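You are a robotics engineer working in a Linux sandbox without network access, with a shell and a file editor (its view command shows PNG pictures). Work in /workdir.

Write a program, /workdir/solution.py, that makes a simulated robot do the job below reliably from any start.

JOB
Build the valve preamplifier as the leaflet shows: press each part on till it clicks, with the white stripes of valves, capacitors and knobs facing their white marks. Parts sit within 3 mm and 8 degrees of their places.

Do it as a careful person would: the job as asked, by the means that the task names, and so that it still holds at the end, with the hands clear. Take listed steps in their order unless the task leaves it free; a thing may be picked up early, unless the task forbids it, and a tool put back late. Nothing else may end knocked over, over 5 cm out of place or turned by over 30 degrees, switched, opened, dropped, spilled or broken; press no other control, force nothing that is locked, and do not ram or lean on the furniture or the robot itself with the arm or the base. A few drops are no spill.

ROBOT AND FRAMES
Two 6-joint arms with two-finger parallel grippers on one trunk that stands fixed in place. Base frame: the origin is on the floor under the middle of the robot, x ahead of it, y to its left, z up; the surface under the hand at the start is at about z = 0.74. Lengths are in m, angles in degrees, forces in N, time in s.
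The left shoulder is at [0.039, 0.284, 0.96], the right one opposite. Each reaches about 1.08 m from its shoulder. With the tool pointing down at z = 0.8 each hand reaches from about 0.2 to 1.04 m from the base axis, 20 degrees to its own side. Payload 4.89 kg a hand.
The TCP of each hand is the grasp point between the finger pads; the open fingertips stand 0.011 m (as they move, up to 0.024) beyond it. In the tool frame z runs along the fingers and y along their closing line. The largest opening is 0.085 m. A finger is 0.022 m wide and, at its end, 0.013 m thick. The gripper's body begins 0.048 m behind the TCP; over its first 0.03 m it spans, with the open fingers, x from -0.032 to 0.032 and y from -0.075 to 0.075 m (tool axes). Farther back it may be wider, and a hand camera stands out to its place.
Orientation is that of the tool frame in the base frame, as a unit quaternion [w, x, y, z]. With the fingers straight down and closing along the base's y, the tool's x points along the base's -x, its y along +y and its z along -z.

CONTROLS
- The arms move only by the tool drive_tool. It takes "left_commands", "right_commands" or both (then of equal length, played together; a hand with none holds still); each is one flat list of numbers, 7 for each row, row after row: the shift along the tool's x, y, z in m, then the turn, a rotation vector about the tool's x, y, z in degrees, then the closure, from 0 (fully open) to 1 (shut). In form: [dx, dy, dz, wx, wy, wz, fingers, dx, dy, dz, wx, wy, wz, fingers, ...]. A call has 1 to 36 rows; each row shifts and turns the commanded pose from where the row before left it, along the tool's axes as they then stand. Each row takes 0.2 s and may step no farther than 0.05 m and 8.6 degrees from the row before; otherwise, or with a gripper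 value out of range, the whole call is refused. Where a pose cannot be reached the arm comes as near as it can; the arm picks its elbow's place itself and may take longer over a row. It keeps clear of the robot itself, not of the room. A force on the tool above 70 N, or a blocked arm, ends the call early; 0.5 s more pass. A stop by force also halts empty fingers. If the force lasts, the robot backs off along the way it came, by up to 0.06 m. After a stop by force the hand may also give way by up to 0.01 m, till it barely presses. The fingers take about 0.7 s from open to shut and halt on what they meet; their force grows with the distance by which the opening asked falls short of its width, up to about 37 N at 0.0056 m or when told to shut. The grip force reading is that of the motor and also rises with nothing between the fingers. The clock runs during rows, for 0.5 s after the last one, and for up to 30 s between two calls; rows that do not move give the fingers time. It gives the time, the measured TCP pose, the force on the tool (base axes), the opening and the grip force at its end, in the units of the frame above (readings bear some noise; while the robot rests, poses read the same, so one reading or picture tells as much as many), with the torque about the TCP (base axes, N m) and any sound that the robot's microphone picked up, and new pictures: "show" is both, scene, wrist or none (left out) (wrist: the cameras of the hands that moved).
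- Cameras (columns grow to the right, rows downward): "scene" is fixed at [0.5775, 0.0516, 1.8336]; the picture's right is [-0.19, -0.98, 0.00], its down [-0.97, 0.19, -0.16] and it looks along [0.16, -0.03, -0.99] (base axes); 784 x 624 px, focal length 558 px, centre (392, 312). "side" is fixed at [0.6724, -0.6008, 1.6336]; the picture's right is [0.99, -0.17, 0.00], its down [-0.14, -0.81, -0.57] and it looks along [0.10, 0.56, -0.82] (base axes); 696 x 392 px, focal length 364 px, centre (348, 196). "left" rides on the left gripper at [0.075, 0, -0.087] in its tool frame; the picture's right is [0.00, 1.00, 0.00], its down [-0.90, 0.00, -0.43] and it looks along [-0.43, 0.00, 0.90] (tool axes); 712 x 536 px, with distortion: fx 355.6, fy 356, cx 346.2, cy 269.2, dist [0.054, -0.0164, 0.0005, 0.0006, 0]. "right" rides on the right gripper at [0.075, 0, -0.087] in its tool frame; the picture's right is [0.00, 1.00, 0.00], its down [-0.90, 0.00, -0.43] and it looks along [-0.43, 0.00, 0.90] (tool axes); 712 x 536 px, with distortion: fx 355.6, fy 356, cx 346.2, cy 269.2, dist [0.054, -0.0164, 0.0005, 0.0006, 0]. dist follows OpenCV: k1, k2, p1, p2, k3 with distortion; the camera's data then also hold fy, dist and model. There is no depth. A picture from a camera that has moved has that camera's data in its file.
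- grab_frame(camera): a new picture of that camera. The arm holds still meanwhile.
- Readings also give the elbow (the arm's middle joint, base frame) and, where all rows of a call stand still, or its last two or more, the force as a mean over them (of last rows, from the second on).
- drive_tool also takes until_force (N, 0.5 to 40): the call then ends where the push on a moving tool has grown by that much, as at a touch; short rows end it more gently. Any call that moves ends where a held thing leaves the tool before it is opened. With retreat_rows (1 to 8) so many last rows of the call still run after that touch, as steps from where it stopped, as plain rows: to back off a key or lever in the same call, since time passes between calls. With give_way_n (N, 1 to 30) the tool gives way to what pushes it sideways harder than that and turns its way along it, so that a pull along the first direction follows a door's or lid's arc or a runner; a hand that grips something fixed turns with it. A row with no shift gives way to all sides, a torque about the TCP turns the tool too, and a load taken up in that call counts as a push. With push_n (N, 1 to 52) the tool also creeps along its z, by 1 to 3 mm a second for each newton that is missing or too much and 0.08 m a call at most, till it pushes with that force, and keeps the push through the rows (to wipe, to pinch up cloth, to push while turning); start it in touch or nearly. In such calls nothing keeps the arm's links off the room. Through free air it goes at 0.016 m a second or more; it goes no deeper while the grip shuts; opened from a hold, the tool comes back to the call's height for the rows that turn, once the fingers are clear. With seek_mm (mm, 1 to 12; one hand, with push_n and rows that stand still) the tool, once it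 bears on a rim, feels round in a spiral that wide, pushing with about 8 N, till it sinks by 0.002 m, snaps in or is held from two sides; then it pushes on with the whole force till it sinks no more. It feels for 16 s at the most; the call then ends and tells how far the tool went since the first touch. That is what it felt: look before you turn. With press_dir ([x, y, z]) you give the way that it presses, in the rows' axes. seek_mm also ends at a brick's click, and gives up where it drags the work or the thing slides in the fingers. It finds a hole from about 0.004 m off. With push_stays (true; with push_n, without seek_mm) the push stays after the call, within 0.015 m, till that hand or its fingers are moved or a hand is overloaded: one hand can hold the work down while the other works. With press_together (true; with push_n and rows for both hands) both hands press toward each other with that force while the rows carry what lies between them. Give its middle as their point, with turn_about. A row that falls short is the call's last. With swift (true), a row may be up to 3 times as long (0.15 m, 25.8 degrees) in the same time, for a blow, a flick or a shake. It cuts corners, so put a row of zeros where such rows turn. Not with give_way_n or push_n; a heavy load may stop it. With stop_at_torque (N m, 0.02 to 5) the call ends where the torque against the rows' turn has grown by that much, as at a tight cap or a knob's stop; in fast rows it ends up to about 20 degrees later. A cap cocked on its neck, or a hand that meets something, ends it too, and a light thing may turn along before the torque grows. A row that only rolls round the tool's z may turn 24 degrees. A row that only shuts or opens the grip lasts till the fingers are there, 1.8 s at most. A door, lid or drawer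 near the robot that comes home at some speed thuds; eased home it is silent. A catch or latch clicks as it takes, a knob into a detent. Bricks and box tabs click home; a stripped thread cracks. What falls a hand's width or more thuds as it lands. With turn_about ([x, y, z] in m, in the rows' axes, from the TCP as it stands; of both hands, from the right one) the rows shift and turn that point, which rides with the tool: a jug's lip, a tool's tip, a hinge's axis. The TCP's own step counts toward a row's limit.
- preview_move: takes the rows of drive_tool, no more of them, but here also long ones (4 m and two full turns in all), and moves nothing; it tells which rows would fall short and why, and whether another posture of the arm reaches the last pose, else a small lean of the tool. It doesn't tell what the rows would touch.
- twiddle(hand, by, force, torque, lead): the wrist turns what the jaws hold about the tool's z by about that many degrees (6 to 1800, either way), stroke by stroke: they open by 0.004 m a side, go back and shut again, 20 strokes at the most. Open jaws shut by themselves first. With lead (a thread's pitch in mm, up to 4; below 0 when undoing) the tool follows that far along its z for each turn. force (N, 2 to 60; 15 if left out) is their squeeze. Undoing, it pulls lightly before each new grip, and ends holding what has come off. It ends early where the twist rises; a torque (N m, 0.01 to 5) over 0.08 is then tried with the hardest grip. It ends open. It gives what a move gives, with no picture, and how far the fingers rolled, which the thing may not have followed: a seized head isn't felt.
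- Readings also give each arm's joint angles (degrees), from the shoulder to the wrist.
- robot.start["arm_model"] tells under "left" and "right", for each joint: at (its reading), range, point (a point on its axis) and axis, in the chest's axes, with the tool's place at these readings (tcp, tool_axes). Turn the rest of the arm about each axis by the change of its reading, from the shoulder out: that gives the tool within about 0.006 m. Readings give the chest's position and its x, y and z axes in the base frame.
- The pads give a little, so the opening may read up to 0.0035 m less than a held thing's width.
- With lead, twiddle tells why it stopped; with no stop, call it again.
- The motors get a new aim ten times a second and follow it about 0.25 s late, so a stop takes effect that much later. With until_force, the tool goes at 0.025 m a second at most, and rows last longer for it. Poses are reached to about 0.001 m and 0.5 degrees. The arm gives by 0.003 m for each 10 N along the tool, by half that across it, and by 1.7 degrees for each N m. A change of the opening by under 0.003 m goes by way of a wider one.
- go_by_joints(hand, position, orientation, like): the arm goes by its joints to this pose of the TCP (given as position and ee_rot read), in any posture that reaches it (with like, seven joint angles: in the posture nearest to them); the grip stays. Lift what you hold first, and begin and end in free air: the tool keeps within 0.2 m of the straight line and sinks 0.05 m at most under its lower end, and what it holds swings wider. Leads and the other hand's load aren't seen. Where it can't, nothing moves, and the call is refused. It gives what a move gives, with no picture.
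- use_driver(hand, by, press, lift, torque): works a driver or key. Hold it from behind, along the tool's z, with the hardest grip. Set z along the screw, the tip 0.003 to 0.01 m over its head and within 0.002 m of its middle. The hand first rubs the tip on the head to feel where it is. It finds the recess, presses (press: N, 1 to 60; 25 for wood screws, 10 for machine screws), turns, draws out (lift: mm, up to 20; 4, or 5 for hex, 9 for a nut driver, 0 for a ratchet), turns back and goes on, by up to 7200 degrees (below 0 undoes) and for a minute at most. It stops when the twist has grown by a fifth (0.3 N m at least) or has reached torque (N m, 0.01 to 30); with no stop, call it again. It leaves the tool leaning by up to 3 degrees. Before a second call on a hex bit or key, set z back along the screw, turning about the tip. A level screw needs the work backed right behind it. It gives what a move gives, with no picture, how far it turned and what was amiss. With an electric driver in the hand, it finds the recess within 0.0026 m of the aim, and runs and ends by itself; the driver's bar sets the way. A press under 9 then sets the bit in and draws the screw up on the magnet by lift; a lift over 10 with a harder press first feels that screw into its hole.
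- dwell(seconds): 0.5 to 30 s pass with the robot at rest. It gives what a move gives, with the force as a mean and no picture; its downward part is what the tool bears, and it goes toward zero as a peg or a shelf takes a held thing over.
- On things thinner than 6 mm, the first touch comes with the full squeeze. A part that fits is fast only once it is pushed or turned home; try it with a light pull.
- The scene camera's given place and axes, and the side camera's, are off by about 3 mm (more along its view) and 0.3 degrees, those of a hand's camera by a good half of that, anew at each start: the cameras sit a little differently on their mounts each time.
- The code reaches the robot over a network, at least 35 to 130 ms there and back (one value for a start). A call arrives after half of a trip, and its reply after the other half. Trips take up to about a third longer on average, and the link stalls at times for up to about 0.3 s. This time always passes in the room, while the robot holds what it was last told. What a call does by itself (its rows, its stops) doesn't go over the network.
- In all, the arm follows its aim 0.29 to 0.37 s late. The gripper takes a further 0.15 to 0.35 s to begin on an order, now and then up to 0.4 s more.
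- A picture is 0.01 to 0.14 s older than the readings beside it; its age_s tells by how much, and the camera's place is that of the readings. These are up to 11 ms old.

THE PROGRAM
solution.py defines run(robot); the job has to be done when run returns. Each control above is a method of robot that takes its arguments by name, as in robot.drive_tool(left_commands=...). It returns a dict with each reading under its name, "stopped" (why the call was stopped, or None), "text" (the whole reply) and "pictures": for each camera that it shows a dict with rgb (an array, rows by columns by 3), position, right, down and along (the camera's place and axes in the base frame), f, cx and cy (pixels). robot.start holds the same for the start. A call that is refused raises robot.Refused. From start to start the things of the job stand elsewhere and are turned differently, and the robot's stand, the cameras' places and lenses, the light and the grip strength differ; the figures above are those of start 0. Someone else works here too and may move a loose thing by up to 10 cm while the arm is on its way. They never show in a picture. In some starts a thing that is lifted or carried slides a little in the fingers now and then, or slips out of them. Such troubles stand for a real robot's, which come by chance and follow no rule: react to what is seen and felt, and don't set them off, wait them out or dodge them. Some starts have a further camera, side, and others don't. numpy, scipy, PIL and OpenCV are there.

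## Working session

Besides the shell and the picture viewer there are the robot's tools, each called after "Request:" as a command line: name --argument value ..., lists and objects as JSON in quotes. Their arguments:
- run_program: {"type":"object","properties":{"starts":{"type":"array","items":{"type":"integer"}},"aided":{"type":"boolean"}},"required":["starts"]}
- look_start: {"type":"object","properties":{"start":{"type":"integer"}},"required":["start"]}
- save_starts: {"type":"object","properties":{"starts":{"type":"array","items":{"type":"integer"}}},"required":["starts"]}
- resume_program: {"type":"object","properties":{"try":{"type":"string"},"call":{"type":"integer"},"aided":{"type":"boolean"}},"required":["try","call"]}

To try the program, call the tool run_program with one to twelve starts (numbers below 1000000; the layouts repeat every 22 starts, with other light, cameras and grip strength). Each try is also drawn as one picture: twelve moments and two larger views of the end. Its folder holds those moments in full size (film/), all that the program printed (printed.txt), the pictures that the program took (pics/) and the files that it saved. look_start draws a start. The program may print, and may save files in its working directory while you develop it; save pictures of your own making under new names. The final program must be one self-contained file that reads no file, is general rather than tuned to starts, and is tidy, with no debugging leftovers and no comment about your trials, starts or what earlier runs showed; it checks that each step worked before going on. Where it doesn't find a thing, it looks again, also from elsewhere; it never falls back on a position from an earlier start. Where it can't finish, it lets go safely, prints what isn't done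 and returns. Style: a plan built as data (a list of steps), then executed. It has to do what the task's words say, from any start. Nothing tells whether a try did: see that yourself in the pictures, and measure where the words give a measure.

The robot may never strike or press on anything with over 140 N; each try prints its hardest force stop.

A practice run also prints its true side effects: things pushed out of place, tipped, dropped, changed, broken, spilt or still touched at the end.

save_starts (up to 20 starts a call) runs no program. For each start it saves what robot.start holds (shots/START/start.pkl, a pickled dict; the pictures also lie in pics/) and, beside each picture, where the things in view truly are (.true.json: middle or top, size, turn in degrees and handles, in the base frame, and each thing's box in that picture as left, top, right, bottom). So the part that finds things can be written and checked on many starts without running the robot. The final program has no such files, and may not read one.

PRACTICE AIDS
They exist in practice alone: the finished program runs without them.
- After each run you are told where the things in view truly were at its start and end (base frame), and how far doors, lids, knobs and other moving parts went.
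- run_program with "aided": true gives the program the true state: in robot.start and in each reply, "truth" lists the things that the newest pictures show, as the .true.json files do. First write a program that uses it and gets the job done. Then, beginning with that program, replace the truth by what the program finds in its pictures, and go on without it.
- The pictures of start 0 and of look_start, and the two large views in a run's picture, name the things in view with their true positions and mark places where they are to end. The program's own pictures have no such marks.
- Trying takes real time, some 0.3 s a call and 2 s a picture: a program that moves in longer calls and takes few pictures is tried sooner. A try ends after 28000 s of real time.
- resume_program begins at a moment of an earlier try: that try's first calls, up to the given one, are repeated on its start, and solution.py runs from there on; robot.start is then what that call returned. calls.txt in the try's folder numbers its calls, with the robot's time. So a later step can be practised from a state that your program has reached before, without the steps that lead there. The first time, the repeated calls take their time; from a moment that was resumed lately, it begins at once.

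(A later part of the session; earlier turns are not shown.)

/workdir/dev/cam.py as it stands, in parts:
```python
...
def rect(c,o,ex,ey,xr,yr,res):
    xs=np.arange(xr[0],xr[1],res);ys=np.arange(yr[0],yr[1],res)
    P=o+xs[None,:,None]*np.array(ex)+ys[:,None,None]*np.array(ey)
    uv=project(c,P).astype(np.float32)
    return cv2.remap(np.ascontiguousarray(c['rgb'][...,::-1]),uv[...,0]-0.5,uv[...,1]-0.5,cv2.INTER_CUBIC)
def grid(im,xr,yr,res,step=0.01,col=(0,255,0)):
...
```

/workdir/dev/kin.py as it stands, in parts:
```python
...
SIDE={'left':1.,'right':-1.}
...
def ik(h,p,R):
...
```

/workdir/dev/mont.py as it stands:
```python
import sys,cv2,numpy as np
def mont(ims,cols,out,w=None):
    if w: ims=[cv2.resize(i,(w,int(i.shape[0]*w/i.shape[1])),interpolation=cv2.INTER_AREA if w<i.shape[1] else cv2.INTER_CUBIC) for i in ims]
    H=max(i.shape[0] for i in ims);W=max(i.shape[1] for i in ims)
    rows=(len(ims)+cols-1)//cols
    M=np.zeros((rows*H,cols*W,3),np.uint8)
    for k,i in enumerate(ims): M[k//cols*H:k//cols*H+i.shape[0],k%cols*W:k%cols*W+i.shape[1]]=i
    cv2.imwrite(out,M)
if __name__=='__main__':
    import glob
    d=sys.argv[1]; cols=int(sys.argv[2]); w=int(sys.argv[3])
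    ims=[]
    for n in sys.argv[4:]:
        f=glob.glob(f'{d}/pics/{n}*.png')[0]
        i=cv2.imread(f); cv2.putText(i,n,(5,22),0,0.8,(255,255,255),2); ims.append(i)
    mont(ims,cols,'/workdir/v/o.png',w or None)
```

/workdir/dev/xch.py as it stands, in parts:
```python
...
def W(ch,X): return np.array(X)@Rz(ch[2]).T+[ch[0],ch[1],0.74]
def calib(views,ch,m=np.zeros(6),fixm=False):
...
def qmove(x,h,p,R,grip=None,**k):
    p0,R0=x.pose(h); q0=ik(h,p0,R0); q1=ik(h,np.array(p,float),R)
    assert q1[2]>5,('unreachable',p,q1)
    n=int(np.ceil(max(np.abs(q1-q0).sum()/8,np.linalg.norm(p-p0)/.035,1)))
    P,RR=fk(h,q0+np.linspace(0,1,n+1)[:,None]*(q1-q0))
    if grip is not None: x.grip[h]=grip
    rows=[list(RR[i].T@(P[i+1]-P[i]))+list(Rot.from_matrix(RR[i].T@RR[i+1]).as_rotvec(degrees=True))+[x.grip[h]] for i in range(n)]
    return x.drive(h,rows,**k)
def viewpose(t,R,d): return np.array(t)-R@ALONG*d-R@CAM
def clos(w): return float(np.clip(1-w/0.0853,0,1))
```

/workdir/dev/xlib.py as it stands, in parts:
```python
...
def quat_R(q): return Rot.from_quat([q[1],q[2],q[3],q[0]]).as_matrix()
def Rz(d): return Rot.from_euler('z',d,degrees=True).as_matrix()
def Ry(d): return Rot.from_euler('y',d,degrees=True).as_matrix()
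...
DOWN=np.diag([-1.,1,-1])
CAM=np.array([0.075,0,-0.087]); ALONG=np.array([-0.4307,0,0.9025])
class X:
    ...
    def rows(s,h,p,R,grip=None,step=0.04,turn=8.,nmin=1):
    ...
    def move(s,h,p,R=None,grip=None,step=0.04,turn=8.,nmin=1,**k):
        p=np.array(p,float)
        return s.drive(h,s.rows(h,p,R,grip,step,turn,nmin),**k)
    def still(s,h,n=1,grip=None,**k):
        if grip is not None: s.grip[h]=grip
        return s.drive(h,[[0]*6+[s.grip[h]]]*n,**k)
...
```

View /workdir/v/o.png

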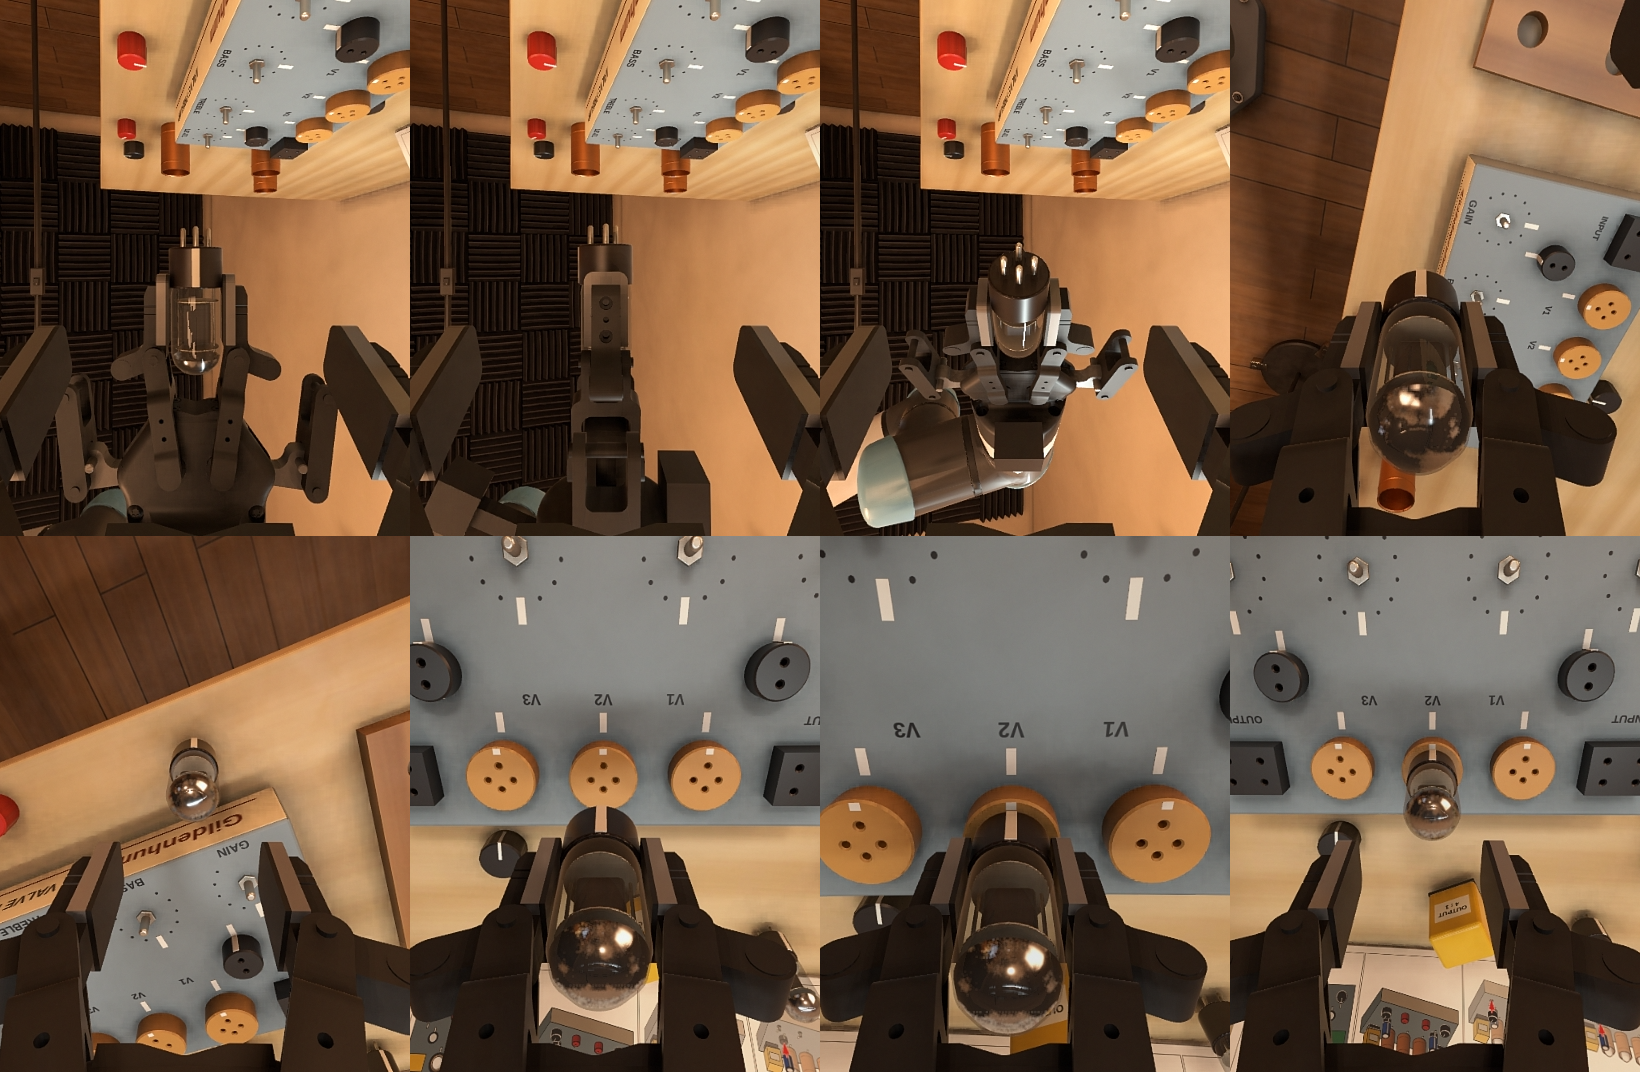

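```bash
cd /workdir; cat > dev/x4.py <<'E'
class X2(X):
    def __init__(s,robot):
        X.__init__(s,robot); s.cmd={h:X.pose(s,h) for h in SIDE}
    def meas(s,h): return X.pose(s,h)
    def pose(s,h): return s.cmd[h]
    def drive(s,h,rows,**k):
        for i in range(0,len(rows),36):
            s.last=s.r.drive_tool(**{h+'_commands':[float(v) for r in rows[i:i+36] for v in r]},**k)
            p,R=s.cmd[h]
            for r in rows[i:i+36]: p=p+R@np.array(r[:3]); R=R@Rot.from_rotvec(r[3:6],degrees=True).as_matrix()
            s.cmd[h]=(p,R)
            if s.last['stopped'] or 'push_n' in k: s.cmd[h]=(s.meas(h)[0],R); break
        return s.last
def run(robot):
    x=X2(robot); D=[]; H=['right']
    def snap(c,tag):
        r=x.snap(c); D.append((tag,r['pictures'][c],{k:v for k,v in x.last.items() if k not in('pictures','truth','text','arm_model')},r.get('truth'))); return r['pictures'][c]
    def pr(tag,ref=None):
        h=H[0]; l=x.last; p,R=x.meas(h)
        print(tag,'' if ref is None else ((p-ref)*1e3).round(1),'e',((p-x.cmd[h][0])*1e3).round(1),Rot.from_matrix(R@x.cmd[h][1].T).as_rotvec(degrees=True).round(1),l[h+'_width'],l[h+'_contact_force'],(l['stopped'] or '')[:400 if 'seek' in tag else 8],l.get('heard',''),l['clock'])
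        if 'seek' in tag: print([ln for ln in l['text'].split('\n') if not ln.startswith(('left_','right_','chest','clock'))])
    def find(name,near):
        return min((t for t in robot.start['truth'] if t['name']==name),key=lambda t:np.hypot(t['centre'][0]-near[0],t['centre'][1]-near[1]))
    def show(tag,hand,other,pos):
        s=SIDE[other]; a=-75*s
        Rl=Rz(a)@DOWN@Ry(-64.5)
        qmove(x,hand,np.array(pos),Rz(a)@DOWN)
        cam=np.array(pos)+[0,0,-0.025]-Rz(a)@np.array([0.19,0,0]); qmove(x,other,cam-Rl@CAM,Rl)
        x.still(other); snap(other,tag+'_side0'); snap(hand,tag+'_own')
        qmove(x,hand,np.array(pos),Rz(a+90*s)@DOWN); x.still(other); snap(other,tag+'_side90')
        qmove(x,hand,np.array(pos),Rz(a+180*s)@DOWN@Ry(-50)); x.still(other); snap(other,tag+'_under')
        qmove(x,hand,np.array(pos),DOWN)
        qmove(x,other,np.array([0.55,0.35*s,1.05]),DOWN)
    def pick(p,Rg,w,tag):
        h=H[0]; qmove(x,h,p+[0,0,.1],Rg,grip=clos(w)); snap(h,'pre_'+tag)
        x.move(h,p,Rg); pr('down',p); x.still(h,grip=1.); pr('shut',p); x.move(h,p+[0,0,.14],Rg)
    def release(w):
        h=H[0]; x.still(h,grip=clos(w)); pr('open'); x.move(h,x.pose(h)[0]+[0,0,.1],None); pr('away')
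    h='right'
    c=find('preamp chassis',(0,0)); ch=np.array([c['centre'][0]-.002,c['centre'][1],c['yaw']])
    V=[]
    for yaw,tilt,d,loc in ((0,-5,.24,(0,0)),(110,0,.22,(0.05,-.02)),(-120,0,.22,(0.05,-.02))):
        R=Rz(yaw)@DOWN@Ry(tilt); qmove(x,h,viewpose(W(ch,[*loc,.055]),R,d),R); pr('view'); x.still(h); pr('still'); V.append(snap(h,'cal'))
    m,ch=calib(V,ch)
    for i in range(6): x.move(h,x.pose(h)[0]+[0,0,.001],None); pr('step')
    for i in range(4): x.move(h,x.pose(h)[0]+[0.0002,0,0],None); pr('ministep')
    t=find('valve',(0.65,-0.05)); Rg=Rz((t['yaw']+270)%360-180)@DOWN
    pick(np.array([*t['centre'][:2],0.74+0.050]),Rg,.05,'valve')
    Rt=Rz(ch[2]+90)@DOWN; goal=W(ch,[0,.0539,.0685-.011+.050]); Rt=Rz(6)@Rt
    qmove(x,h,goal+[0,0,.06],Rt); x.move(h,goal+[0.002,0.0015,.013],Rt); pr('above',goal)
    x.still(h,push_n=20,seek_mm=5); pr('seek valve',goal); x.still(h); pr('after',goal)
    release(.045); snap(h,'valve_done')
    t=find('valve shield',(0.72,-0.39)); pick(np.array([*t['centre'][:2],0.74+0.066]),Rz(0)@DOWN,.06,'shield')
    show('shield',h,'left',[0.66,-0.05,0.98])
    Rt=Rz(ch[2]+180)@DOWN; goal=W(ch,[0,.0539,.055+.066])
    qmove(x,h,goal+[0,0,.1],Rt); snap(h,'shield_above')
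    for z in (80,70,60,40,20,16,14,12,10,8,6,4,2,0,-2,-4,-6):
        x.move(h,goal+[0,0,z*1e-3],Rt); pr('shield %d'%z,goal)
        if x.last.get('heard') or x.last['right_contact_force'][2]>22: break
    x.still(h); pr('still',goal); snap(h,'shield_in'); release(.06); snap(h,'shield_done')
    for name,near,sx,off in (('small knob',(0.64,-0.2),.040,0),('large knob',(0.665,-0.48),.112,.0025)):
        t=find(name,near); pick(np.array([*t['centre'][:2],0.74+0.028]),Rz((t['yaw']+270)%360-180)@DOWN,.055,name)
        if not off: show('knob',h,'left',[0.66,-0.05,0.98])
        Rt=Rz(ch[2]+90)@DOWN; goal=W(ch,[sx,-.0539,.055+.028])
        qmove(x,h,goal+[0,0,.1],Rt); snap(h,name+'_above')
        if off:
            x.move(h,goal+[off,0,.017],Rt); x.still(h,push_n=20,seek_mm=5); pr('seek knob',goal)
        else:
          for z in (18,14,12,10,8,6,4,2,0,-2,-4,-6):
            x.move(h,goal+[0,0,z*1e-3],Rt); pr('knob %d'%z,goal)
            if x.last.get('heard') or x.last['right_contact_force'][2]>22: break
        snap(h,name+'_in'); release(.05); snap(h,name+'_done')
    qmove(x,h,np.array([0.55,-0.4,1.05]),DOWN)
    h=H[0]='left'
    t=find('transformer',(0.93,0.27)); Rg=Rz(t['yaw']+180)@DOWN; p=np.array([*t['centre'][:2],0.74+0.05]); pick(p,Rg,.058,'T')
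    show('T',h,'right',[0.66,0.05,0.98])
    Rt=Rz(ch[2]+180)@DOWN; goal=W(ch,[-.118,.0539,.0685-.011+.050])
    print(ik(h,goal+[0,0,.03],Rt))
    qmove(x,h,p+[0,0,.1],Rg); x.move(h,p+[0,0,.002],Rg); release(.058); snap(h,'T_back')
    t=find('capacitor',(0.783,0.23)); print(t)
    pickle.dump((D,m,ch),open('d.pkl','wb'))
E
cat dev/xlib.py dev/kin.py dev/xch.py dev/x4.py > solution.py
```

```text
(no output)
```

Request:
run_program --starts '[8]' --aided true

```text
start 8: the program ran to its end; ended at 301 s after 146 calls; force stops 0; side effects: va shield0 on the floor; picture: runs/006_start8/film.png
truly, at the start (base frame, m): preamp chassis middle [0.785, -0.156, 0.774], turned -88.0 degrees; valve middle [0.65, -0.054, 0.78], turned -111.0 degrees; valve shield middle [0.719, -0.393, 0.774], turned 39.0 degrees; valve middle [1.012, 0.004, 0.78], turned -111.0 degrees; valve shield middle [0.909, -0.476, 0.774], turned -72.0 degrees; valve middle [0.75, 0.305, 0.78], turned 26.0 degrees; valve shield middle [0.855, -0.364, 0.774], turned 54.0 degrees; transformer middle [0.927, 0.265, 0.774], turned -170.0 degrees; transformer middle [0.985, -0.123, 0.774], turned -65.0 degrees; capacitor middle [0.774, 0.27, 0.754], turned -101.0 degrees; capacitor middle [0.783, 0.23, 0.754], turned 75.0 degrees; large knob middle [0.665, -0.481, 0.75], turned 90.0 degrees; small knob middle [0.647, -0.391, 0.75], turned 147.0 degrees; small knob middle [0.638, -0.202, 0.75], turned -96.0 degrees; large knob middle [0.927, -0.232, 0.75], turned 89.0 degrees; valve board middle [0.81, 0.12, 0.748], turned -90.0 degrees
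truly, at the end (base frame, m): preamp chassis middle [0.785, -0.156, 0.774], turned -88.0 degrees; valve middle [0.838, -0.153, 0.839], turned -88.0 degrees; valve shield middle [0.943, -0.475, 0.022], turned 74.0 degrees; valve middle [1.012, 0.004, 0.78], turned -111.0 degrees; valve shield middle [0.909, -0.476, 0.774], turned -72.0 degrees; valve middle [0.75, 0.305, 0.78], turned 26.0 degrees; valve shield middle [0.855, -0.364, 0.774], turned 54.0 degrees; transformer middle [0.928, 0.265, 0.774], turned -170.0 degrees; transformer middle [0.985, -0.123, 0.774], turned -65.0 degrees; capacitor middle [0.774, 0.27, 0.754], turned -101.0 degrees; capacitor middle [0.783, 0.23, 0.754], turned 75.0 degrees; large knob middle [0.665, -0.481, 0.75], turned 90.0 degrees; small knob middle [0.647, -0.391, 0.75], turned 147.0 degrees; small knob middle [0.638, -0.202, 0.75], turned -96.0 degrees; large knob middle [0.927, -0.232, 0.75], turned 89.0 degrees; valve board middle [0.81, 0.12, 0.748], turned -90.0 degrees
66.3  -79.6   -1.8] [-1.3  0.3 67. ] 0.0001 [0.5, 0.7, 0.7]   183.4
knob 14 [-165.9  -79.9   12. ] e [-165.9  -79.9   -2. ] [-1.5  0.2 67. ] 0.0001 [-0.1, -0.8, -0.5]   184.3
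knob 12 [-167.   -80.    10.1] e [-167.   -80.    -1.9] [-1.5  0.2 67. ] 0.0001 [0.0, -0.5, -0.3]   185.3
knob 10 [-166.8  -79.9    8.1] e [-166.8  -79.9   -1.9] [-1.3  0.3 67. ] 0.0001 [0.1, -0.3, -0.3]   186.2
knob 8 [-167.1  -79.7    6. ] e [-167.1  -79.7   -2. ] [-1.3  0.3 67. ] 0.0001 [-0.6, 0.4, 0.2]   187.2
knob 6 [-167.5  -79.9    4.4] e [-167.5  -79.9   -1.6] [-1.3  0.3 67. ] 0.0001 [0.5, 1.0, -0.6]   188.1
knob 4 [-167.5  -79.8    2.4] e [-167.5  -79.8   -1.6] [-1.5  0.2 67. ] 0.0001 [-1.8, 0.4, -0.3]   189.1
knob 2 [-167.7  -80.     0.4] e [-167.7  -80.    -1.6] [-1.5  0.2 67. ] 0.0001 [-0.1, -0.5, 0.5]   190.0
knob 0 [-167.7  -80.8   -1.9] e [-167.7  -80.8   -1.9] [-1.5  0.2 67. ] 0.0001 [-0.5, 0.1, -1.2]   190.9
knob -2 [-167.5  -80.8   -3.8] e [-167.5  -80.8   -1.8] [-1.3  0.3 67. ] 0.0001 [0.8, -0.1, 0.4]   191.9
knob -4 [-167.8  -79.8   -5.6] e [-167.8  -79.8   -1.6] [-1.3  0.3 67. ] 0.0001 [0.4, -0.5, 0.1]   192.8
knob -6 [-167.4  -80.9   -7.7] e [-167.4  -80.9   -1.7] [-1.3  0.3 67. ] 0.0001 [-0.3, -1.0, -0.8]   193.8
open  e [-167.5  -80.8   -1.7] [-1.3  0.3 67. ] 0.0505 [0.1, 0.3, 0.5]   195.5
away  e [-168.6  -78.2   -1.3] [-1.5  0.1 67. ] 0.0505 [-0.2, 0.2, 0.0]   196.8
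down [133.8  29.1   6.1] e [133.8  29.1   6.1] [-1.5  0.1 67.3] 0.0552 [-0.1, 0.6, -0.3]   204.9
shut [134.4  28.9   6.3] e [134.4  28.9   6.3] [-1.5  0.1 67.3] 0.0 [-0.1, 0.1, 0.3]   206.9
seek knob [-107.1  -30.3  -59. ] e [0. 0. 0.] [-1.5 -0.1 67.1] 0.0 [-1.2, -5.8, 10.5]   238.4
["right joints allow a turn about the tool's z of: [240.0, -100.0]", 'the right tool went since the first touch: [-0.0057, 0.0016, 0.0001]']
open  e [ 0.1  0.1 -0.4] [-1.2 -0.1 67.2] 0.0497 [-0.6, 0.2, -0.8]   240.5
away  e [-2.4  5.8 -4.3] [-1.3 -0.1 67. ] 0.05 [-0.5, -0.3, 0.4]   241.8
down [-0.6 -2.5  0.8] e [-0.6 -2.5  0.8] [ 0.2  0.  -0.2] 0.0584 [0.4, -1.1, 0.0]   251.5
shut [-0.6 -2.   1.1] e [-0.6 -2.   1.1] [ 0.1 -0.1 -0.1] 0.0378 [0.2, 0.0, -0.8]   253.5
[ 21.95225582  68.33847074  21.27817041  89.61664115  90.
 114.15494594]
open  e [ 0.6 -0.6  6.6] [ 0.1 -0.3 -0.2] 0.0585 [-0.3, 0.4, -0.1]   299.5
away  e [ 2.4 -0.4  0.2] [ 0.1  0.1 -0.2] 0.0585 [0.1, 0.6, 0.4]   300.9
{'name': 'capacitor', 'centre': [0.783, 0.23, 0.754], 'size': [0.027, 0.027, 0.053], 'yaw': 75.0, 'tilt': 90, 'foot_top_z': [0.738, 0.769]}
```

```bash
cd /workdir; head -38 runs/006_start8/printed.txt | cut -c1-330; python3 - <<'E'
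import pickle,cv2,sys
sys.path.insert(0,'dev')
from mont import mont
D,m,ch=pickle.load(open('runs/006_start8/d.pkl','rb'))
I={t:p['rgb'][...,::-1] for t,p,_,_ in D}
mont([I[k][100:,150:560] for k in ['shield_side0','shield_side90','shield_under','shield_own','T_side0','T_side90','T_under','T_own']],4,'v/o.png')
E
```

```text
view  e [1.  1.3 0.4] [-0.   0.1  0. ] 0.0851 [-0.4, -0.2, -0.6]   3.8
still  e [0.9 0.9 0.3] [ 0.1 -0.   0. ] 0.0851 [0.1, -0.7, -0.3]   4.8
view  e [-0.7  0.4 -0. ] [ 0.1 -0.1 -0. ] 0.0851 [0.3, 0.7, 0.5]   9.2
still  e [-0.6  0.6 -0. ] [ 0.1 -0.1 -0. ] 0.0851 [-0.4, 0.0, 0.5]   10.2
view  e [-0.1  0.5  0.8] [-0.1  0.2  0.3] 0.0851 [-1.2, 0.0, -0.8]   17.2
still  e [-0.2  0.5  0.9] [-0.1  0.2  0.3] 0.0851 [-0.3, -0.4, -0.5]   18.2
calib 163 0.08 [ 2.06  0.36 -2.37] [-0.22 -0.   -0.02] [  0.7832  -0.1559 -87.7973]
step  e [0.1 0.7 0.6] [-0.1  0.2  0.3] 0.0851 [0.2, 0.1, -0.4]   23.0
step  e [-0.1  0.5  0.7] [-0.1  0.2  0.3] 0.0851 [-0.1, 0.5, 0.9]   24.0
step  e [-0.1  0.5 -0.2] [-0.1  0.2  0.3] 0.0851 [0.0, 0.0, -0.4]   24.9
step  e [0.2 0.5 0.5] [-0.1  0.2  0.3] 0.0851 [0.1, -0.1, -0.7]   25.9
step  e [-0.   0.6  0.7] [-0.1  0.2  0.3] 0.0851 [0.1, -1.3, 1.1]   26.8
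step  e [-0.   0.6  0.6] [-0.1  0.2  0.3] 0.0851 [0.0, 0.3, 0.5]   27.8
ministep  e [-0.2  0.6  0.5] [-0.1  0.2  0.3] 0.0851 [0.0, -2.1, 0.7]   28.7
ministep  e [-0.4  0.6  0.5] [-0.1  0.2  0.3] 0.0851 [-0.3, -0.1, 0.3]   29.7
ministep  e [0.5 0.7 0.4] [-0.1  0.2  0.3] 0.0851 [-1.0, 0.7, 1.1]   30.6
ministep  e [0.3 0.7 0.4] [-0.1  0.2  0.3] 0.0851 [0.3, 0.1, 0.3]   31.6
down [-0.2 -1.2 -0.3] e [-0.2 -1.2 -0.3] [ 0.  -0.   0.3] 0.05 [0.0, 0.4, -0.6]   37.0
shut [-0.2 -1.3 -0.4] e [-0.2 -1.3 -0.4] [ 0.  -0.   0.3] 0.0299 [0.2, 1.4, 0.3]   39.0
above [ 3.8  1.5 12.8] e [ 1.8 -0.  -0.2] [ 0.1 -0.2 -0.2] 0.0299 [-0.3, -0.4, -0.4]   45.3
seek valve [ 1.3  1.1 -0.1] e [0. 0. 0.] [-0.7 -0.9 -4. ] 0.0299 [-1.0, 0.3, 1.5] stopped in row 1 (right hand): it sank and bears again, or is held from two sides; the commanded pose is now the measured one snap 63.0
["right joints allow a turn about the tool's z of: [170.0, -180.0]", 'the right tool went since the first touch: [-0.0025, -0.0008, -0.0103]', 'heard: snap', 'stopped in row 1 (right hand): it sank and bears again, or is held from two sides; the commanded pose is now the measured one']
after [ 1.3  1.1 -0.1] e [0. 0. 0.] [-0.8 -0.7 -4. ] 0.0299 [-1.3, -0.1, -1.3]   63.9
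open  e [0.5 0.1 0. ] [-0.8 -0.7 -4. ] 0.0448 [0.0, -0.1, 0.9]   65.4
away  e [-1.8  2.4 -0.9] [-0.7 -0.9 -4. ] 0.0448 [-1.3, -0.4, -0.3]   66.8
down [-15.6   7.4   1.1] e [-15.6   7.4   1.1] [-0.8 -0.8 -4.1] 0.0597 [0.7, -0.5, -0.3]   72.1
shut [-15.8   7.4   1.8] e [-15.8   7.4   1.8] [-0.9 -0.8 -4.1] 0.0414 [0.0, -0.1, 0.4]   74.3
shield 80 [-275.5   -8.4   75.4] e [-275.5   -8.4   -4.6] [-1.3 -0.1 67.1] 0.0 [-0.2, -0.2, 0.0]   114.7
shield 70 [-275.4   -8.6   65.9] e [-275.4   -8.6   -4.1] [-1.4 -0.2 67.1] 0.0 [0.6, 0.4, -0.1]   115.7
shield 60 [-275.4   -8.5   55.6] e [-275.4   -8.5   -4.4] [-1.4 -0.2 67.1] 0.0 [-0.5, -0.3, -0.2]   116.6
shield 40 [-274.3   -8.3   35.7] e [-274.3   -8.3   -4.3] [-1.3 -0.1 67.1] 0.0 [-0.4, -0.3, -0.7]   117.6
shield 20 [-274.4   -8.2   16.2] e [-274.4   -8.2   -3.8] [-1.4 -0.2 67.1] 0.0 [-1.3, 0.1, -0.9]   118.5
shield 16 [-274.5   -8.3   12.9] e [-274.5   -8.3   -3.1] [-1.4 -0.2 67.1] 0.0 [0.2, -0.2, 0.3]   119.5
shield 14 [-273.7   -8.1   10. ] e [-273.7   -8.1   -4. ] [-1.4 -0.2 67.1] 0.0 [0.3, -0.9, -0.6]   120.4
shield 12 [-273.5   -8.1    8. ] e [-273.5   -8.1   -4. ] [-1.4 -0.2 67.1] 0.0 [0.3, -0.2, -0.2]   121.4
shield 10 [-273.7   -8.3    6.2] e [-273.7   -8.3   -3.8] [-1.4 -0.2 67.1] 0.0 [0.1, 0.3, -0.2]   122.3
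shield 8 [-273.8   -8.4    4.1] e [-273.8   -8.4   -3.9] [-1.4 -0.2 67.1] 0.0 [0.1, 0.5, -0.1]   123.3
shield 6 [-273.7   -8.3    2.2] e [-273.7   -8.3   -3.8] [-1.4 -0.2 67.1] 0.0 [0.3, 0.6, -0.4]   124.2
```

View /workdir/v/o.png

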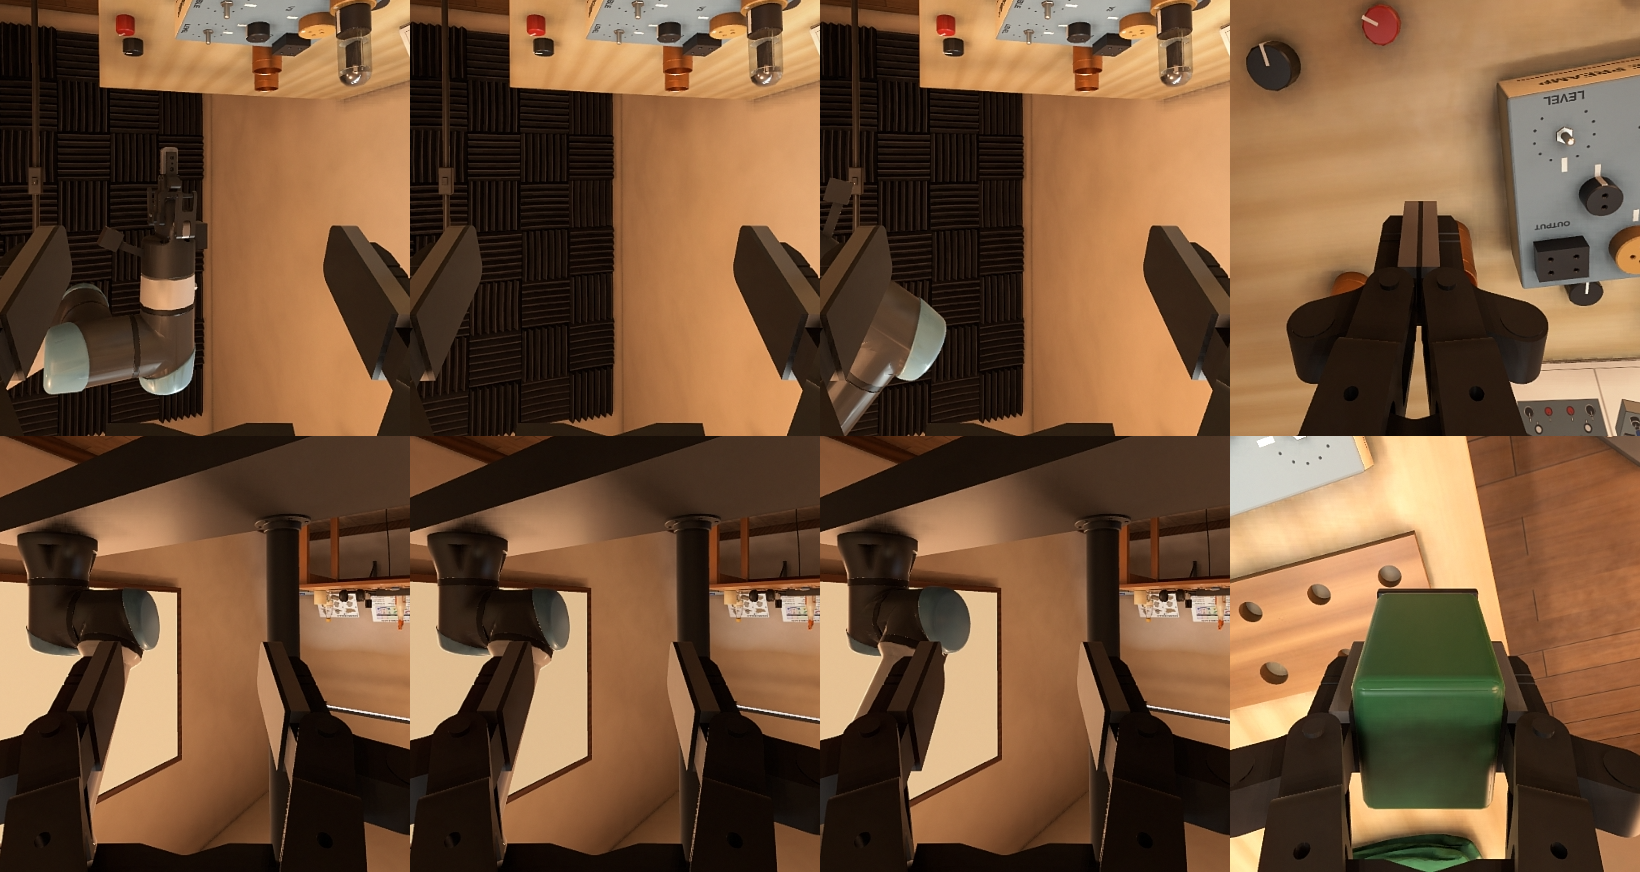

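```bash
cd /workdir; python3 - <<'E'
s=open('dev/x4.py').read()
s=s.replace("""            s.cmd[h]=(p,R)
            if s.last['stopped'] or 'push_n' in k: s.cmd[h]=(s.meas(h)[0],R); break""","""            pm,Rm=s.meas(h); far=np.linalg.norm(p-s.cmd[h][0])
            s.cmd[h]=(p,R)
            if s.last['stopped'] or 'push_n' in k or far>0.05: s.cmd[h]=(pm,Rm)
            if s.last['stopped']: print('STOP',s.last['stopped'][:150]); break""")
s=s.replace("    for i in range(6): x.move(h,x.pose(h)[0]+[0,0,.001],None); pr('step')\n","").replace("    for i in range(4): x.move(h,x.pose(h)[0]+[0.0002,0,0],None); pr('ministep')\n","")
s=s.replace("pr('view'); x.still(h); pr('still');","")
s=s.replace("Rt=Rz(6)@Rt","").replace("x.move(h,goal+[0.002,0.0015,.013],Rt); pr('above',goal)","x.move(h,goal+[0,0,.013],Rt); pr('above',goal)")
s=s.replace("D=[]; H=['right']","D=[]; H=['right']; t0=time.time()")
s=s.replace("    t=find('capacitor',(0.783,0.23)); print(t)\n","""    pickle.dump((D,m,ch),open('d.pkl','wb')); print('real',time.time()-t0)
    t=find('capacitor',(0.783,0.23)); R=Rz(-20)@DOWN; qmove(x,h,viewpose(t['centre'],R,.17),R); snap(h,'C_lying'); print(robot.start['truth'][9:11])
""")
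s=s.replace("""    qmove(x,h,p+[0,0,.1],Rg); x.move(h,p+[0,0,.002],Rg); release(.058); snap(h,'T_back')""","""    qmove(x,h,goal+[0,0,.1],Rt@Ry(0)) if 0 else None
    qmove(x,h,goal+[0,0,.04],Rt); snap(h,'T_above'); x.move(h,goal+[0,0,.013],Rt); x.move(h,goal+[0,0,.013],Rt); pr('above',goal)
    x.move(h,goal+[0,0,-.008],Rt,step=.002,until_force=18); pr('T push',goal)
    if not x.last.get('heard'): x.still(h,push_n=22,seek_mm=4); pr('seek T',goal)
    snap(h,'T_in'); x.still(h,grip=clos(.05)); x.move(h,goal+[0,0,.045],Rt); qmove(x,h,np.array([.7,.1,1.0]),Rt); snap(h,'T_done')""")
open('dev/x4.py','w').write(s)
E
cat dev/xlib.py dev/kin.py dev/xch.py dev/x4.py > solution.py
```

```text
(no output)
```

Request:
run_program --starts '[8]' --aided true

```text
start 8: the program ran to its end; ended at 270 s after 135 calls; force stops 0; side effects: none; picture: runs/007_start8/film.png
truly, at the start (base frame, m): preamp chassis middle [0.785, -0.156, 0.774], turned -88.0 degrees; valve middle [0.65, -0.054, 0.78], turned -111.0 degrees; valve shield middle [0.719, -0.393, 0.774], turned 39.0 degrees; valve middle [1.012, 0.004, 0.78], turned -111.0 degrees; valve shield middle [0.909, -0.476, 0.774], turned -72.0 degrees; valve middle [0.75, 0.305, 0.78], turned 26.0 degrees; valve shield middle [0.855, -0.364, 0.774], turned 54.0 degrees; transformer middle [0.927, 0.265, 0.774], turned -170.0 degrees; transformer middle [0.985, -0.123, 0.774], turned -65.0 degrees; capacitor middle [0.774, 0.27, 0.754], turned -101.0 degrees; capacitor middle [0.783, 0.23, 0.754], turned 75.0 degrees; large knob middle [0.665, -0.481, 0.75], turned 90.0 degrees; small knob middle [0.647, -0.391, 0.75], turned 147.0 degrees; small knob middle [0.638, -0.202, 0.75], turned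 -96.0 degrees; large knob middle [0.927, -0.232, 0.75], turned 89.0 degrees; valve board middle [0.81, 0.12, 0.748], turned -90.0 degrees
truly, at the end (base frame, m): preamp chassis middle [0.785, -0.156, 0.774], turned -88.0 degrees; valve middle [0.837, -0.154, 0.838], turned -88.0 degrees; valve shield middle [0.837, -0.154, 0.828], turned 132.0 degrees; valve middle [1.012, 0.004, 0.78], turned -111.0 degrees; valve shield middle [0.909, -0.476, 0.774], turned -72.0 degrees; valve middle [0.75, 0.305, 0.78], turned 26.0 degrees; valve shield middle [0.855, -0.364, 0.774], turned 54.0 degrees; transformer middle [0.832, -0.035, 0.832], turned -88.0 degrees; transformer middle [0.985, -0.123, 0.774], turned -65.0 degrees; capacitor middle [0.774, 0.27, 0.754], turned -101.0 degrees; capacitor middle [0.783, 0.23, 0.754], turned 75.0 degrees; large knob middle [0.733, -0.27, 0.807], turned -87.0 degrees; small knob middle [0.647, -0.391, 0.75], turned 147.0 degrees; small knob middle [0.73, -0.198, 0.807], turned -87.0 degrees; large knob middle [0.927, -0.232, 0.75], turned 89.0 degrees; valve board middle [0.81, 0.12, 0.748], turned -90.0 degrees
-0.6  0. ] [ 0.2  0.  -0.1] 0.0261 [-0.3, 0.1, 0.1]   158.0
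knob 12 [ 0.2 -0.2 12.1] e [ 0.2 -0.2  0.1] [ 0.2  0.  -0.1] 0.0261 [-0.4, -0.2, -0.3]   159.0
knob 10 [ 0.2 -0.3  9.8] e [ 0.2 -0.3 -0.2] [ 0.2  0.  -0.1] 0.0261 [-0.9, 0.1, -0.3]   159.9
knob 8 [ 0.4 -0.2  7.9] e [ 0.4 -0.2 -0.1] [ 0.2  0.2 -0.1] 0.0261 [-2.8, 0.0, 0.0]   160.9
knob 6 [0.5 0.  6.2] e [0.5 0.  0.2] [ 0.2  0.2 -0.1] 0.0261 [-3.8, 0.7, 1.9]   161.8
knob 4 [ 0.6 -0.2  4.4] e [ 0.6 -0.2  0.4] [ 0.2  0.3 -0.1] 0.0261 [-4.6, -1.0, 1.4]   162.8
knob 2 [ 0.6 -0.1  2.3] e [ 0.6 -0.1  0.3] [ 0.2  0.3 -0.1] 0.0261 [-4.4, -0.2, 3.0]   163.7
knob 0 [0.3 0.2 1.4] e [0.3 0.2 1.4] [ 0.2  0.3 -0.1] 0.0261 [-6.0, -0.5, 5.4]  snap 164.7
open  e [0.3 0.2 1.4] [ 0.2  0.3 -0.1] 0.05 [0.7, -0.4, 1.4]   166.6
away  e [0. 0. 0.] [0. 0. 0.] 0.05 [-0.6, -0.2, 0.4]   167.9
down [ 0.5  0.7 -0.1] e [0. 0. 0.] [0. 0. 0.] 0.0553 [-0.2, -0.1, -0.1]   176.0
shut [ 0.6  0.6 -0.4] e [ 0.1 -0.1 -0.3] [0. 0. 0.] 0.0339 [-0.4, -0.6, 0.0]   178.0
STOP stopped in row 1 (right hand): it sank and bears again, or is held from two sides; the commanded pose is now the measured one
seek knob [-0.9 -0.1 -1.3] e [0. 0. 0.] [0. 0. 0.] 0.0339 [1.0, -0.1, 1.8] stopped in row 1 (right hand): it sank and bears again, or is held from two sides; the commanded pose is now the measured one snap 192.9
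["right joints allow a turn about the tool's z of: [170.0, -170.0]", 'the right tool went since the first touch: [-0.0022, 0.0004, -0.0148]', 'heard: snap', 'stopped in row 1 (right hand): it sank and bears again, or is held from two sides; the commanded pose is now the measured one']
open  e [ 0.   0.  -0.1] [-0.   0.1  0. ] 0.0501 [-0.8, 0.3, 0.1]   194.4
away  e [0. 0. 0.] [0. 0. 0.] 0.0501 [-0.1, -0.5, 0.3]   195.7
down [ 0.7  0.2 -1.6] e [0. 0. 0.] [0. 0. 0.] 0.0585 [0.0, -0.3, -0.9]   205.8
shut [ 0.4  0.2 -1.5] e [-0.3  0.   0.1] [ 0.  -0.1 -0.3] 0.0379 [-0.8, 0.1, 0.2]   207.8
[ 21.95681725  68.1300417   21.69646699  89.82650869  90.
 114.33026875]
above [ 0.5  0.6 13.6] e [0.5 0.6 0.6] [-0.2 -0.3  0.1] 0.0379 [0.3, 0.0, -2.2]   254.3
T push [-0.1  0.5 -1.8] e [-0.1  0.5  6.2] [-0.2 -0.2 -0.1] 0.0379 [-4.1, 0.6, 9.4]  snap 257.2
real 357.06343269348145
[{'name': 'capacitor', 'centre': [0.774, 0.27, 0.754], 'size': [0.027, 0.027, 0.053], 'yaw': -101.0, 'tilt': 90, 'foot_top_z': [0.736, 0.771]}, {'name': 'capacitor', 'centre': [0.783, 0.23, 0.754], 'size': [0.027, 0.027, 0.053], 'yaw': 75.0, 'tilt': 90, 'foot_top_z': [0.738, 0.769]}]
```

```bash
cd /workdir; head -32 runs/007_start8/printed.txt | cut -c1-130; python3 - <<'E'
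import pickle,cv2,sys
sys.path.insert(0,'dev')
from mont import mont
D,m,ch=pickle.load(open('runs/007_start8/d.pkl','rb'))
I={t:p['rgb'][...,::-1] for t,p,_,_ in D}
mont([I[k][130:,190:520] for k in ['shield_side0','shield_under','shield_own','shield_in','shield_done','T_side0','T_under','knob_side0','knob_under','knob_own']],5,'v/o.png')
E
```

```text
calib 163 0.07 [ 2.    0.34 -2.42] [-0.2   0.02 -0.19] [  0.783   -0.1558 -87.6265]
down [-0.7  0.8  0.6] e [0. 0. 0.] [0. 0. 0.] 0.0503 [-0.1, -0.3, -0.5]   23.5
shut [-0.9  0.8  0.4] e [-0.2  0.  -0.2] [-0.  -0.1 -0. ] 0.03 [-0.2, 0.4, -1.0]   24.9
above [-1.5 -0.7 12. ] e [-1.5 -0.7 -1. ] [-0.3  0.2 -0.1] 0.03 [0.9, 0.2, -1.6]   31.4
STOP stopped in row 1 (right hand): it sank and bears again, or is held from two sides; the commanded pose is now the measured one
seek valve [-1.6 -0.4  0. ] e [0. 0. 0.] [0. 0. 0.] 0.03 [-0.6, 0.4, 0.6] stopped in row 1 (right hand): it sank and bears again, 
["right joints allow a turn about the tool's z of: [160.0, -180.0]", 'the right tool went since the first touch: [0.0001, -0.0004,
after [-1.6 -0.4  0. ] e [0. 0. 0.] [0. 0. 0.] 0.03 [-0.4, -0.4, 0.3]   36.4
open  e [ 0.1  0.2 -1.1] [0. 0. 0.] 0.0444 [0.4, -0.8, 0.9]   37.9
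away  e [0. 0. 0.] [0. 0. 0.] 0.0444 [0.7, 0.1, -0.5]   39.3
down [-0.2 -0.5  0.4] e [0. 0. 0.] [0. 0. 0.] 0.0596 [0.1, 0.7, 0.2]   44.6
shut [-0.3 -0.7  0.5] e [-0.1 -0.2  0.1] [ 0.  -0.1 -0. ] 0.0441 [0.5, 0.0, 0.4]   46.8
shield 80 [ 0.9  0.4 80.4] e [0.9 0.4 0.4] [ 0.   0.  -0.1] 0.0441 [0.5, 0.4, -0.7]   90.3
shield 70 [-0.1  0.9 69.6] e [-0.1  0.9 -0.4] [ 0.   0.  -0.1] 0.0441 [0.6, -0.2, -1.3]   91.2
shield 60 [ 0.1 -0.2 59.6] e [ 0.1 -0.2 -0.4] [ 0.   0.  -0.1] 0.0441 [0.1, -0.1, -0.9]   92.2
shield 40 [ 1.   0.  39.5] e [ 1.   0.  -0.5] [ 0.   0.  -0.1] 0.0441 [0.2, -0.1, -1.2]   93.1
shield 20 [ 0.9  0.  18.7] e [ 0.9  0.  -1.3] [ 0.   0.  -0.1] 0.0441 [0.6, -0.4, -0.4]   94.1
shield 16 [ 1.1 -0.1 15.4] e [ 1.1 -0.1 -0.6] [ 0.   0.  -0.1] 0.0441 [-0.3, -0.5, 0.0]   95.0
shield 14 [ 0.3  0.9 14.5] e [0.3 0.9 0.5] [ 0.   0.  -0.1] 0.0441 [0.0, 0.0, -0.9]   96.0
shield 12 [-0.1  0.4 12.5] e [-0.1  0.4  0.5] [-0.2  0.1  0.4] 0.0441 [-0.3, -0.3, 0.9]   97.0
shield 10 [0.5 0.2 9.7] e [ 0.5  0.2 -0.3] [-0.3  0.2  0.2] 0.0441 [-1.2, -0.5, -1.0]   98.0
shield 8 [0.3 0.1 8.8] e [0.3 0.1 0.8] [-0.2  0.1  0.2] 0.0441 [-1.0, -1.4, -0.6]   98.9
shield 6 [0.1 0.2 6.3] e [0.1 0.2 0.3] [-0.2  0.1  0.2] 0.0441 [0.3, 0.0, -0.1]   99.9
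shield 4 [0.  0.6 4.4] e [0.  0.6 0.4] [-0.4  0.1  0.2] 0.0441 [-0.6, -2.1, -0.2]   100.8
shield 2 [-0.2  0.8  2.2] e [-0.2  0.8  0.2] [-0.2  0.1  0.2] 0.0441 [-1.2, -1.1, -0.7]   101.8
shield 0 [-0.2  0.7  0.4] e [-0.2  0.7  0.4] [-0.2  0.1  0.2] 0.0441 [-0.7, 0.3, 0.8]   102.8
shield -2 [-0.3 -0.1 -0.5] e [-0.3 -0.1  1.5] [-0.1  0.1  0.2] 0.0441 [-0.6, -2.7, 1.7]  snap 103.7
still [-0.3 -0.1 -0.5] e [-0.3 -0.1  1.5] [-0.2  0.1  0.2] 0.0441 [-1.6, -3.0, 1.9]   104.7
open  e [-0.3  0.4  0.2] [-0.2  0.1  0.2] 0.0601 [0.8, 0.8, 0.0]   106.1
away  e [0. 0. 0.] [0. 0. 0.] 0.0601 [-0.2, -0.3, -0.2]   107.5
down [1.1 0.3 0.5] e [0. 0. 0.] [0. 0. 0.] 0.0551 [0.4, -0.4, -0.2]   115.0
shut [1.1 0.2 0.4] e [ 0.  -0.1 -0.1] [ 0.1 -0.1 -0. ] 0.0261 [-0.3, 0.1, -0.4]   117.2
```

View /workdir/v/o.png

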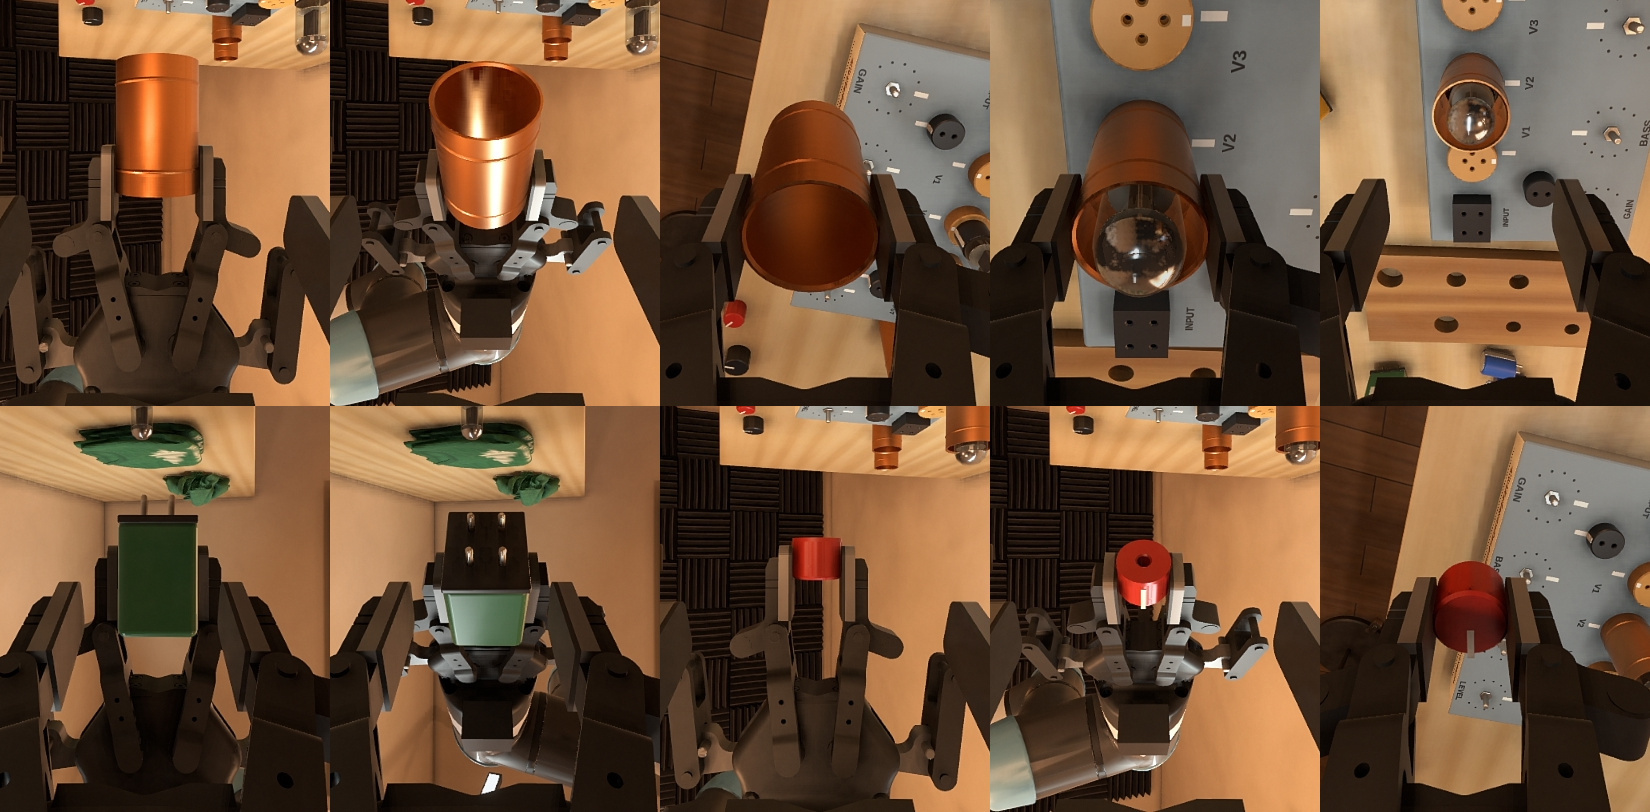

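```bash
cd /workdir; python3 - <<'E'
import sys;sys.path.insert(0,'dev')
from cam import *; from xlib import *; from mont import mont
ims=[]
for run,tags in (('005',['valve_side0']),('007',['shield_side0','T_side0','T_side90','knob_side0'])):
  D,m,ch=pickle.load(open(f'runs/{run}_start8/d.pkl','rb'))
  for t,p,l,_ in D:
    if t in tags:
        h='left' if t[0]=='T' else 'right'
        R=quat_R(l[h+'_ee_rot']); o=np.array(l[h+'_position'])
        xr=(-0.032,0.032);yr=(-0.036,0.072);res=0.0002
        if t=='T_side0': o=o+R[:,0]*0.023
        if t=='T_side90': o=o+R[:,1]*0.019*np.sign((p['position']-o)@R[:,1])
        ims.append(grid(cv2.convertScaleAbs(rect(p,o,R[:,1] if '90' not in t else R[:,0],R[:,2],xr,yr,res),alpha=1.8),xr,yr,res,0.005))
    if t=='C_lying': C=p
c=cv2.resize(np.ascontiguousarray(C['rgb'][190:370,240:480,::-1]),None,fx=3,fy=3,interpolation=cv2.INTER_CUBIC)
top=np.hstack(ims); 
xr=(-0.072,0.072);yr=(-0.054,0.054)
r=grid(rect(C,np.array([0.783,0.23,0.753]),Rz(75)[:,1],Rz(75)[:,0],xr,yr,.0002),xr,yr,.0002,.005)
bot=np.zeros_like(top); bot[:540,:720]=c; bot[:540,730:730+720]=r[:540,:720]
cv2.imwrite('v/o.png',np.vstack([top,bot]))
E
```

```text
(no output)
```

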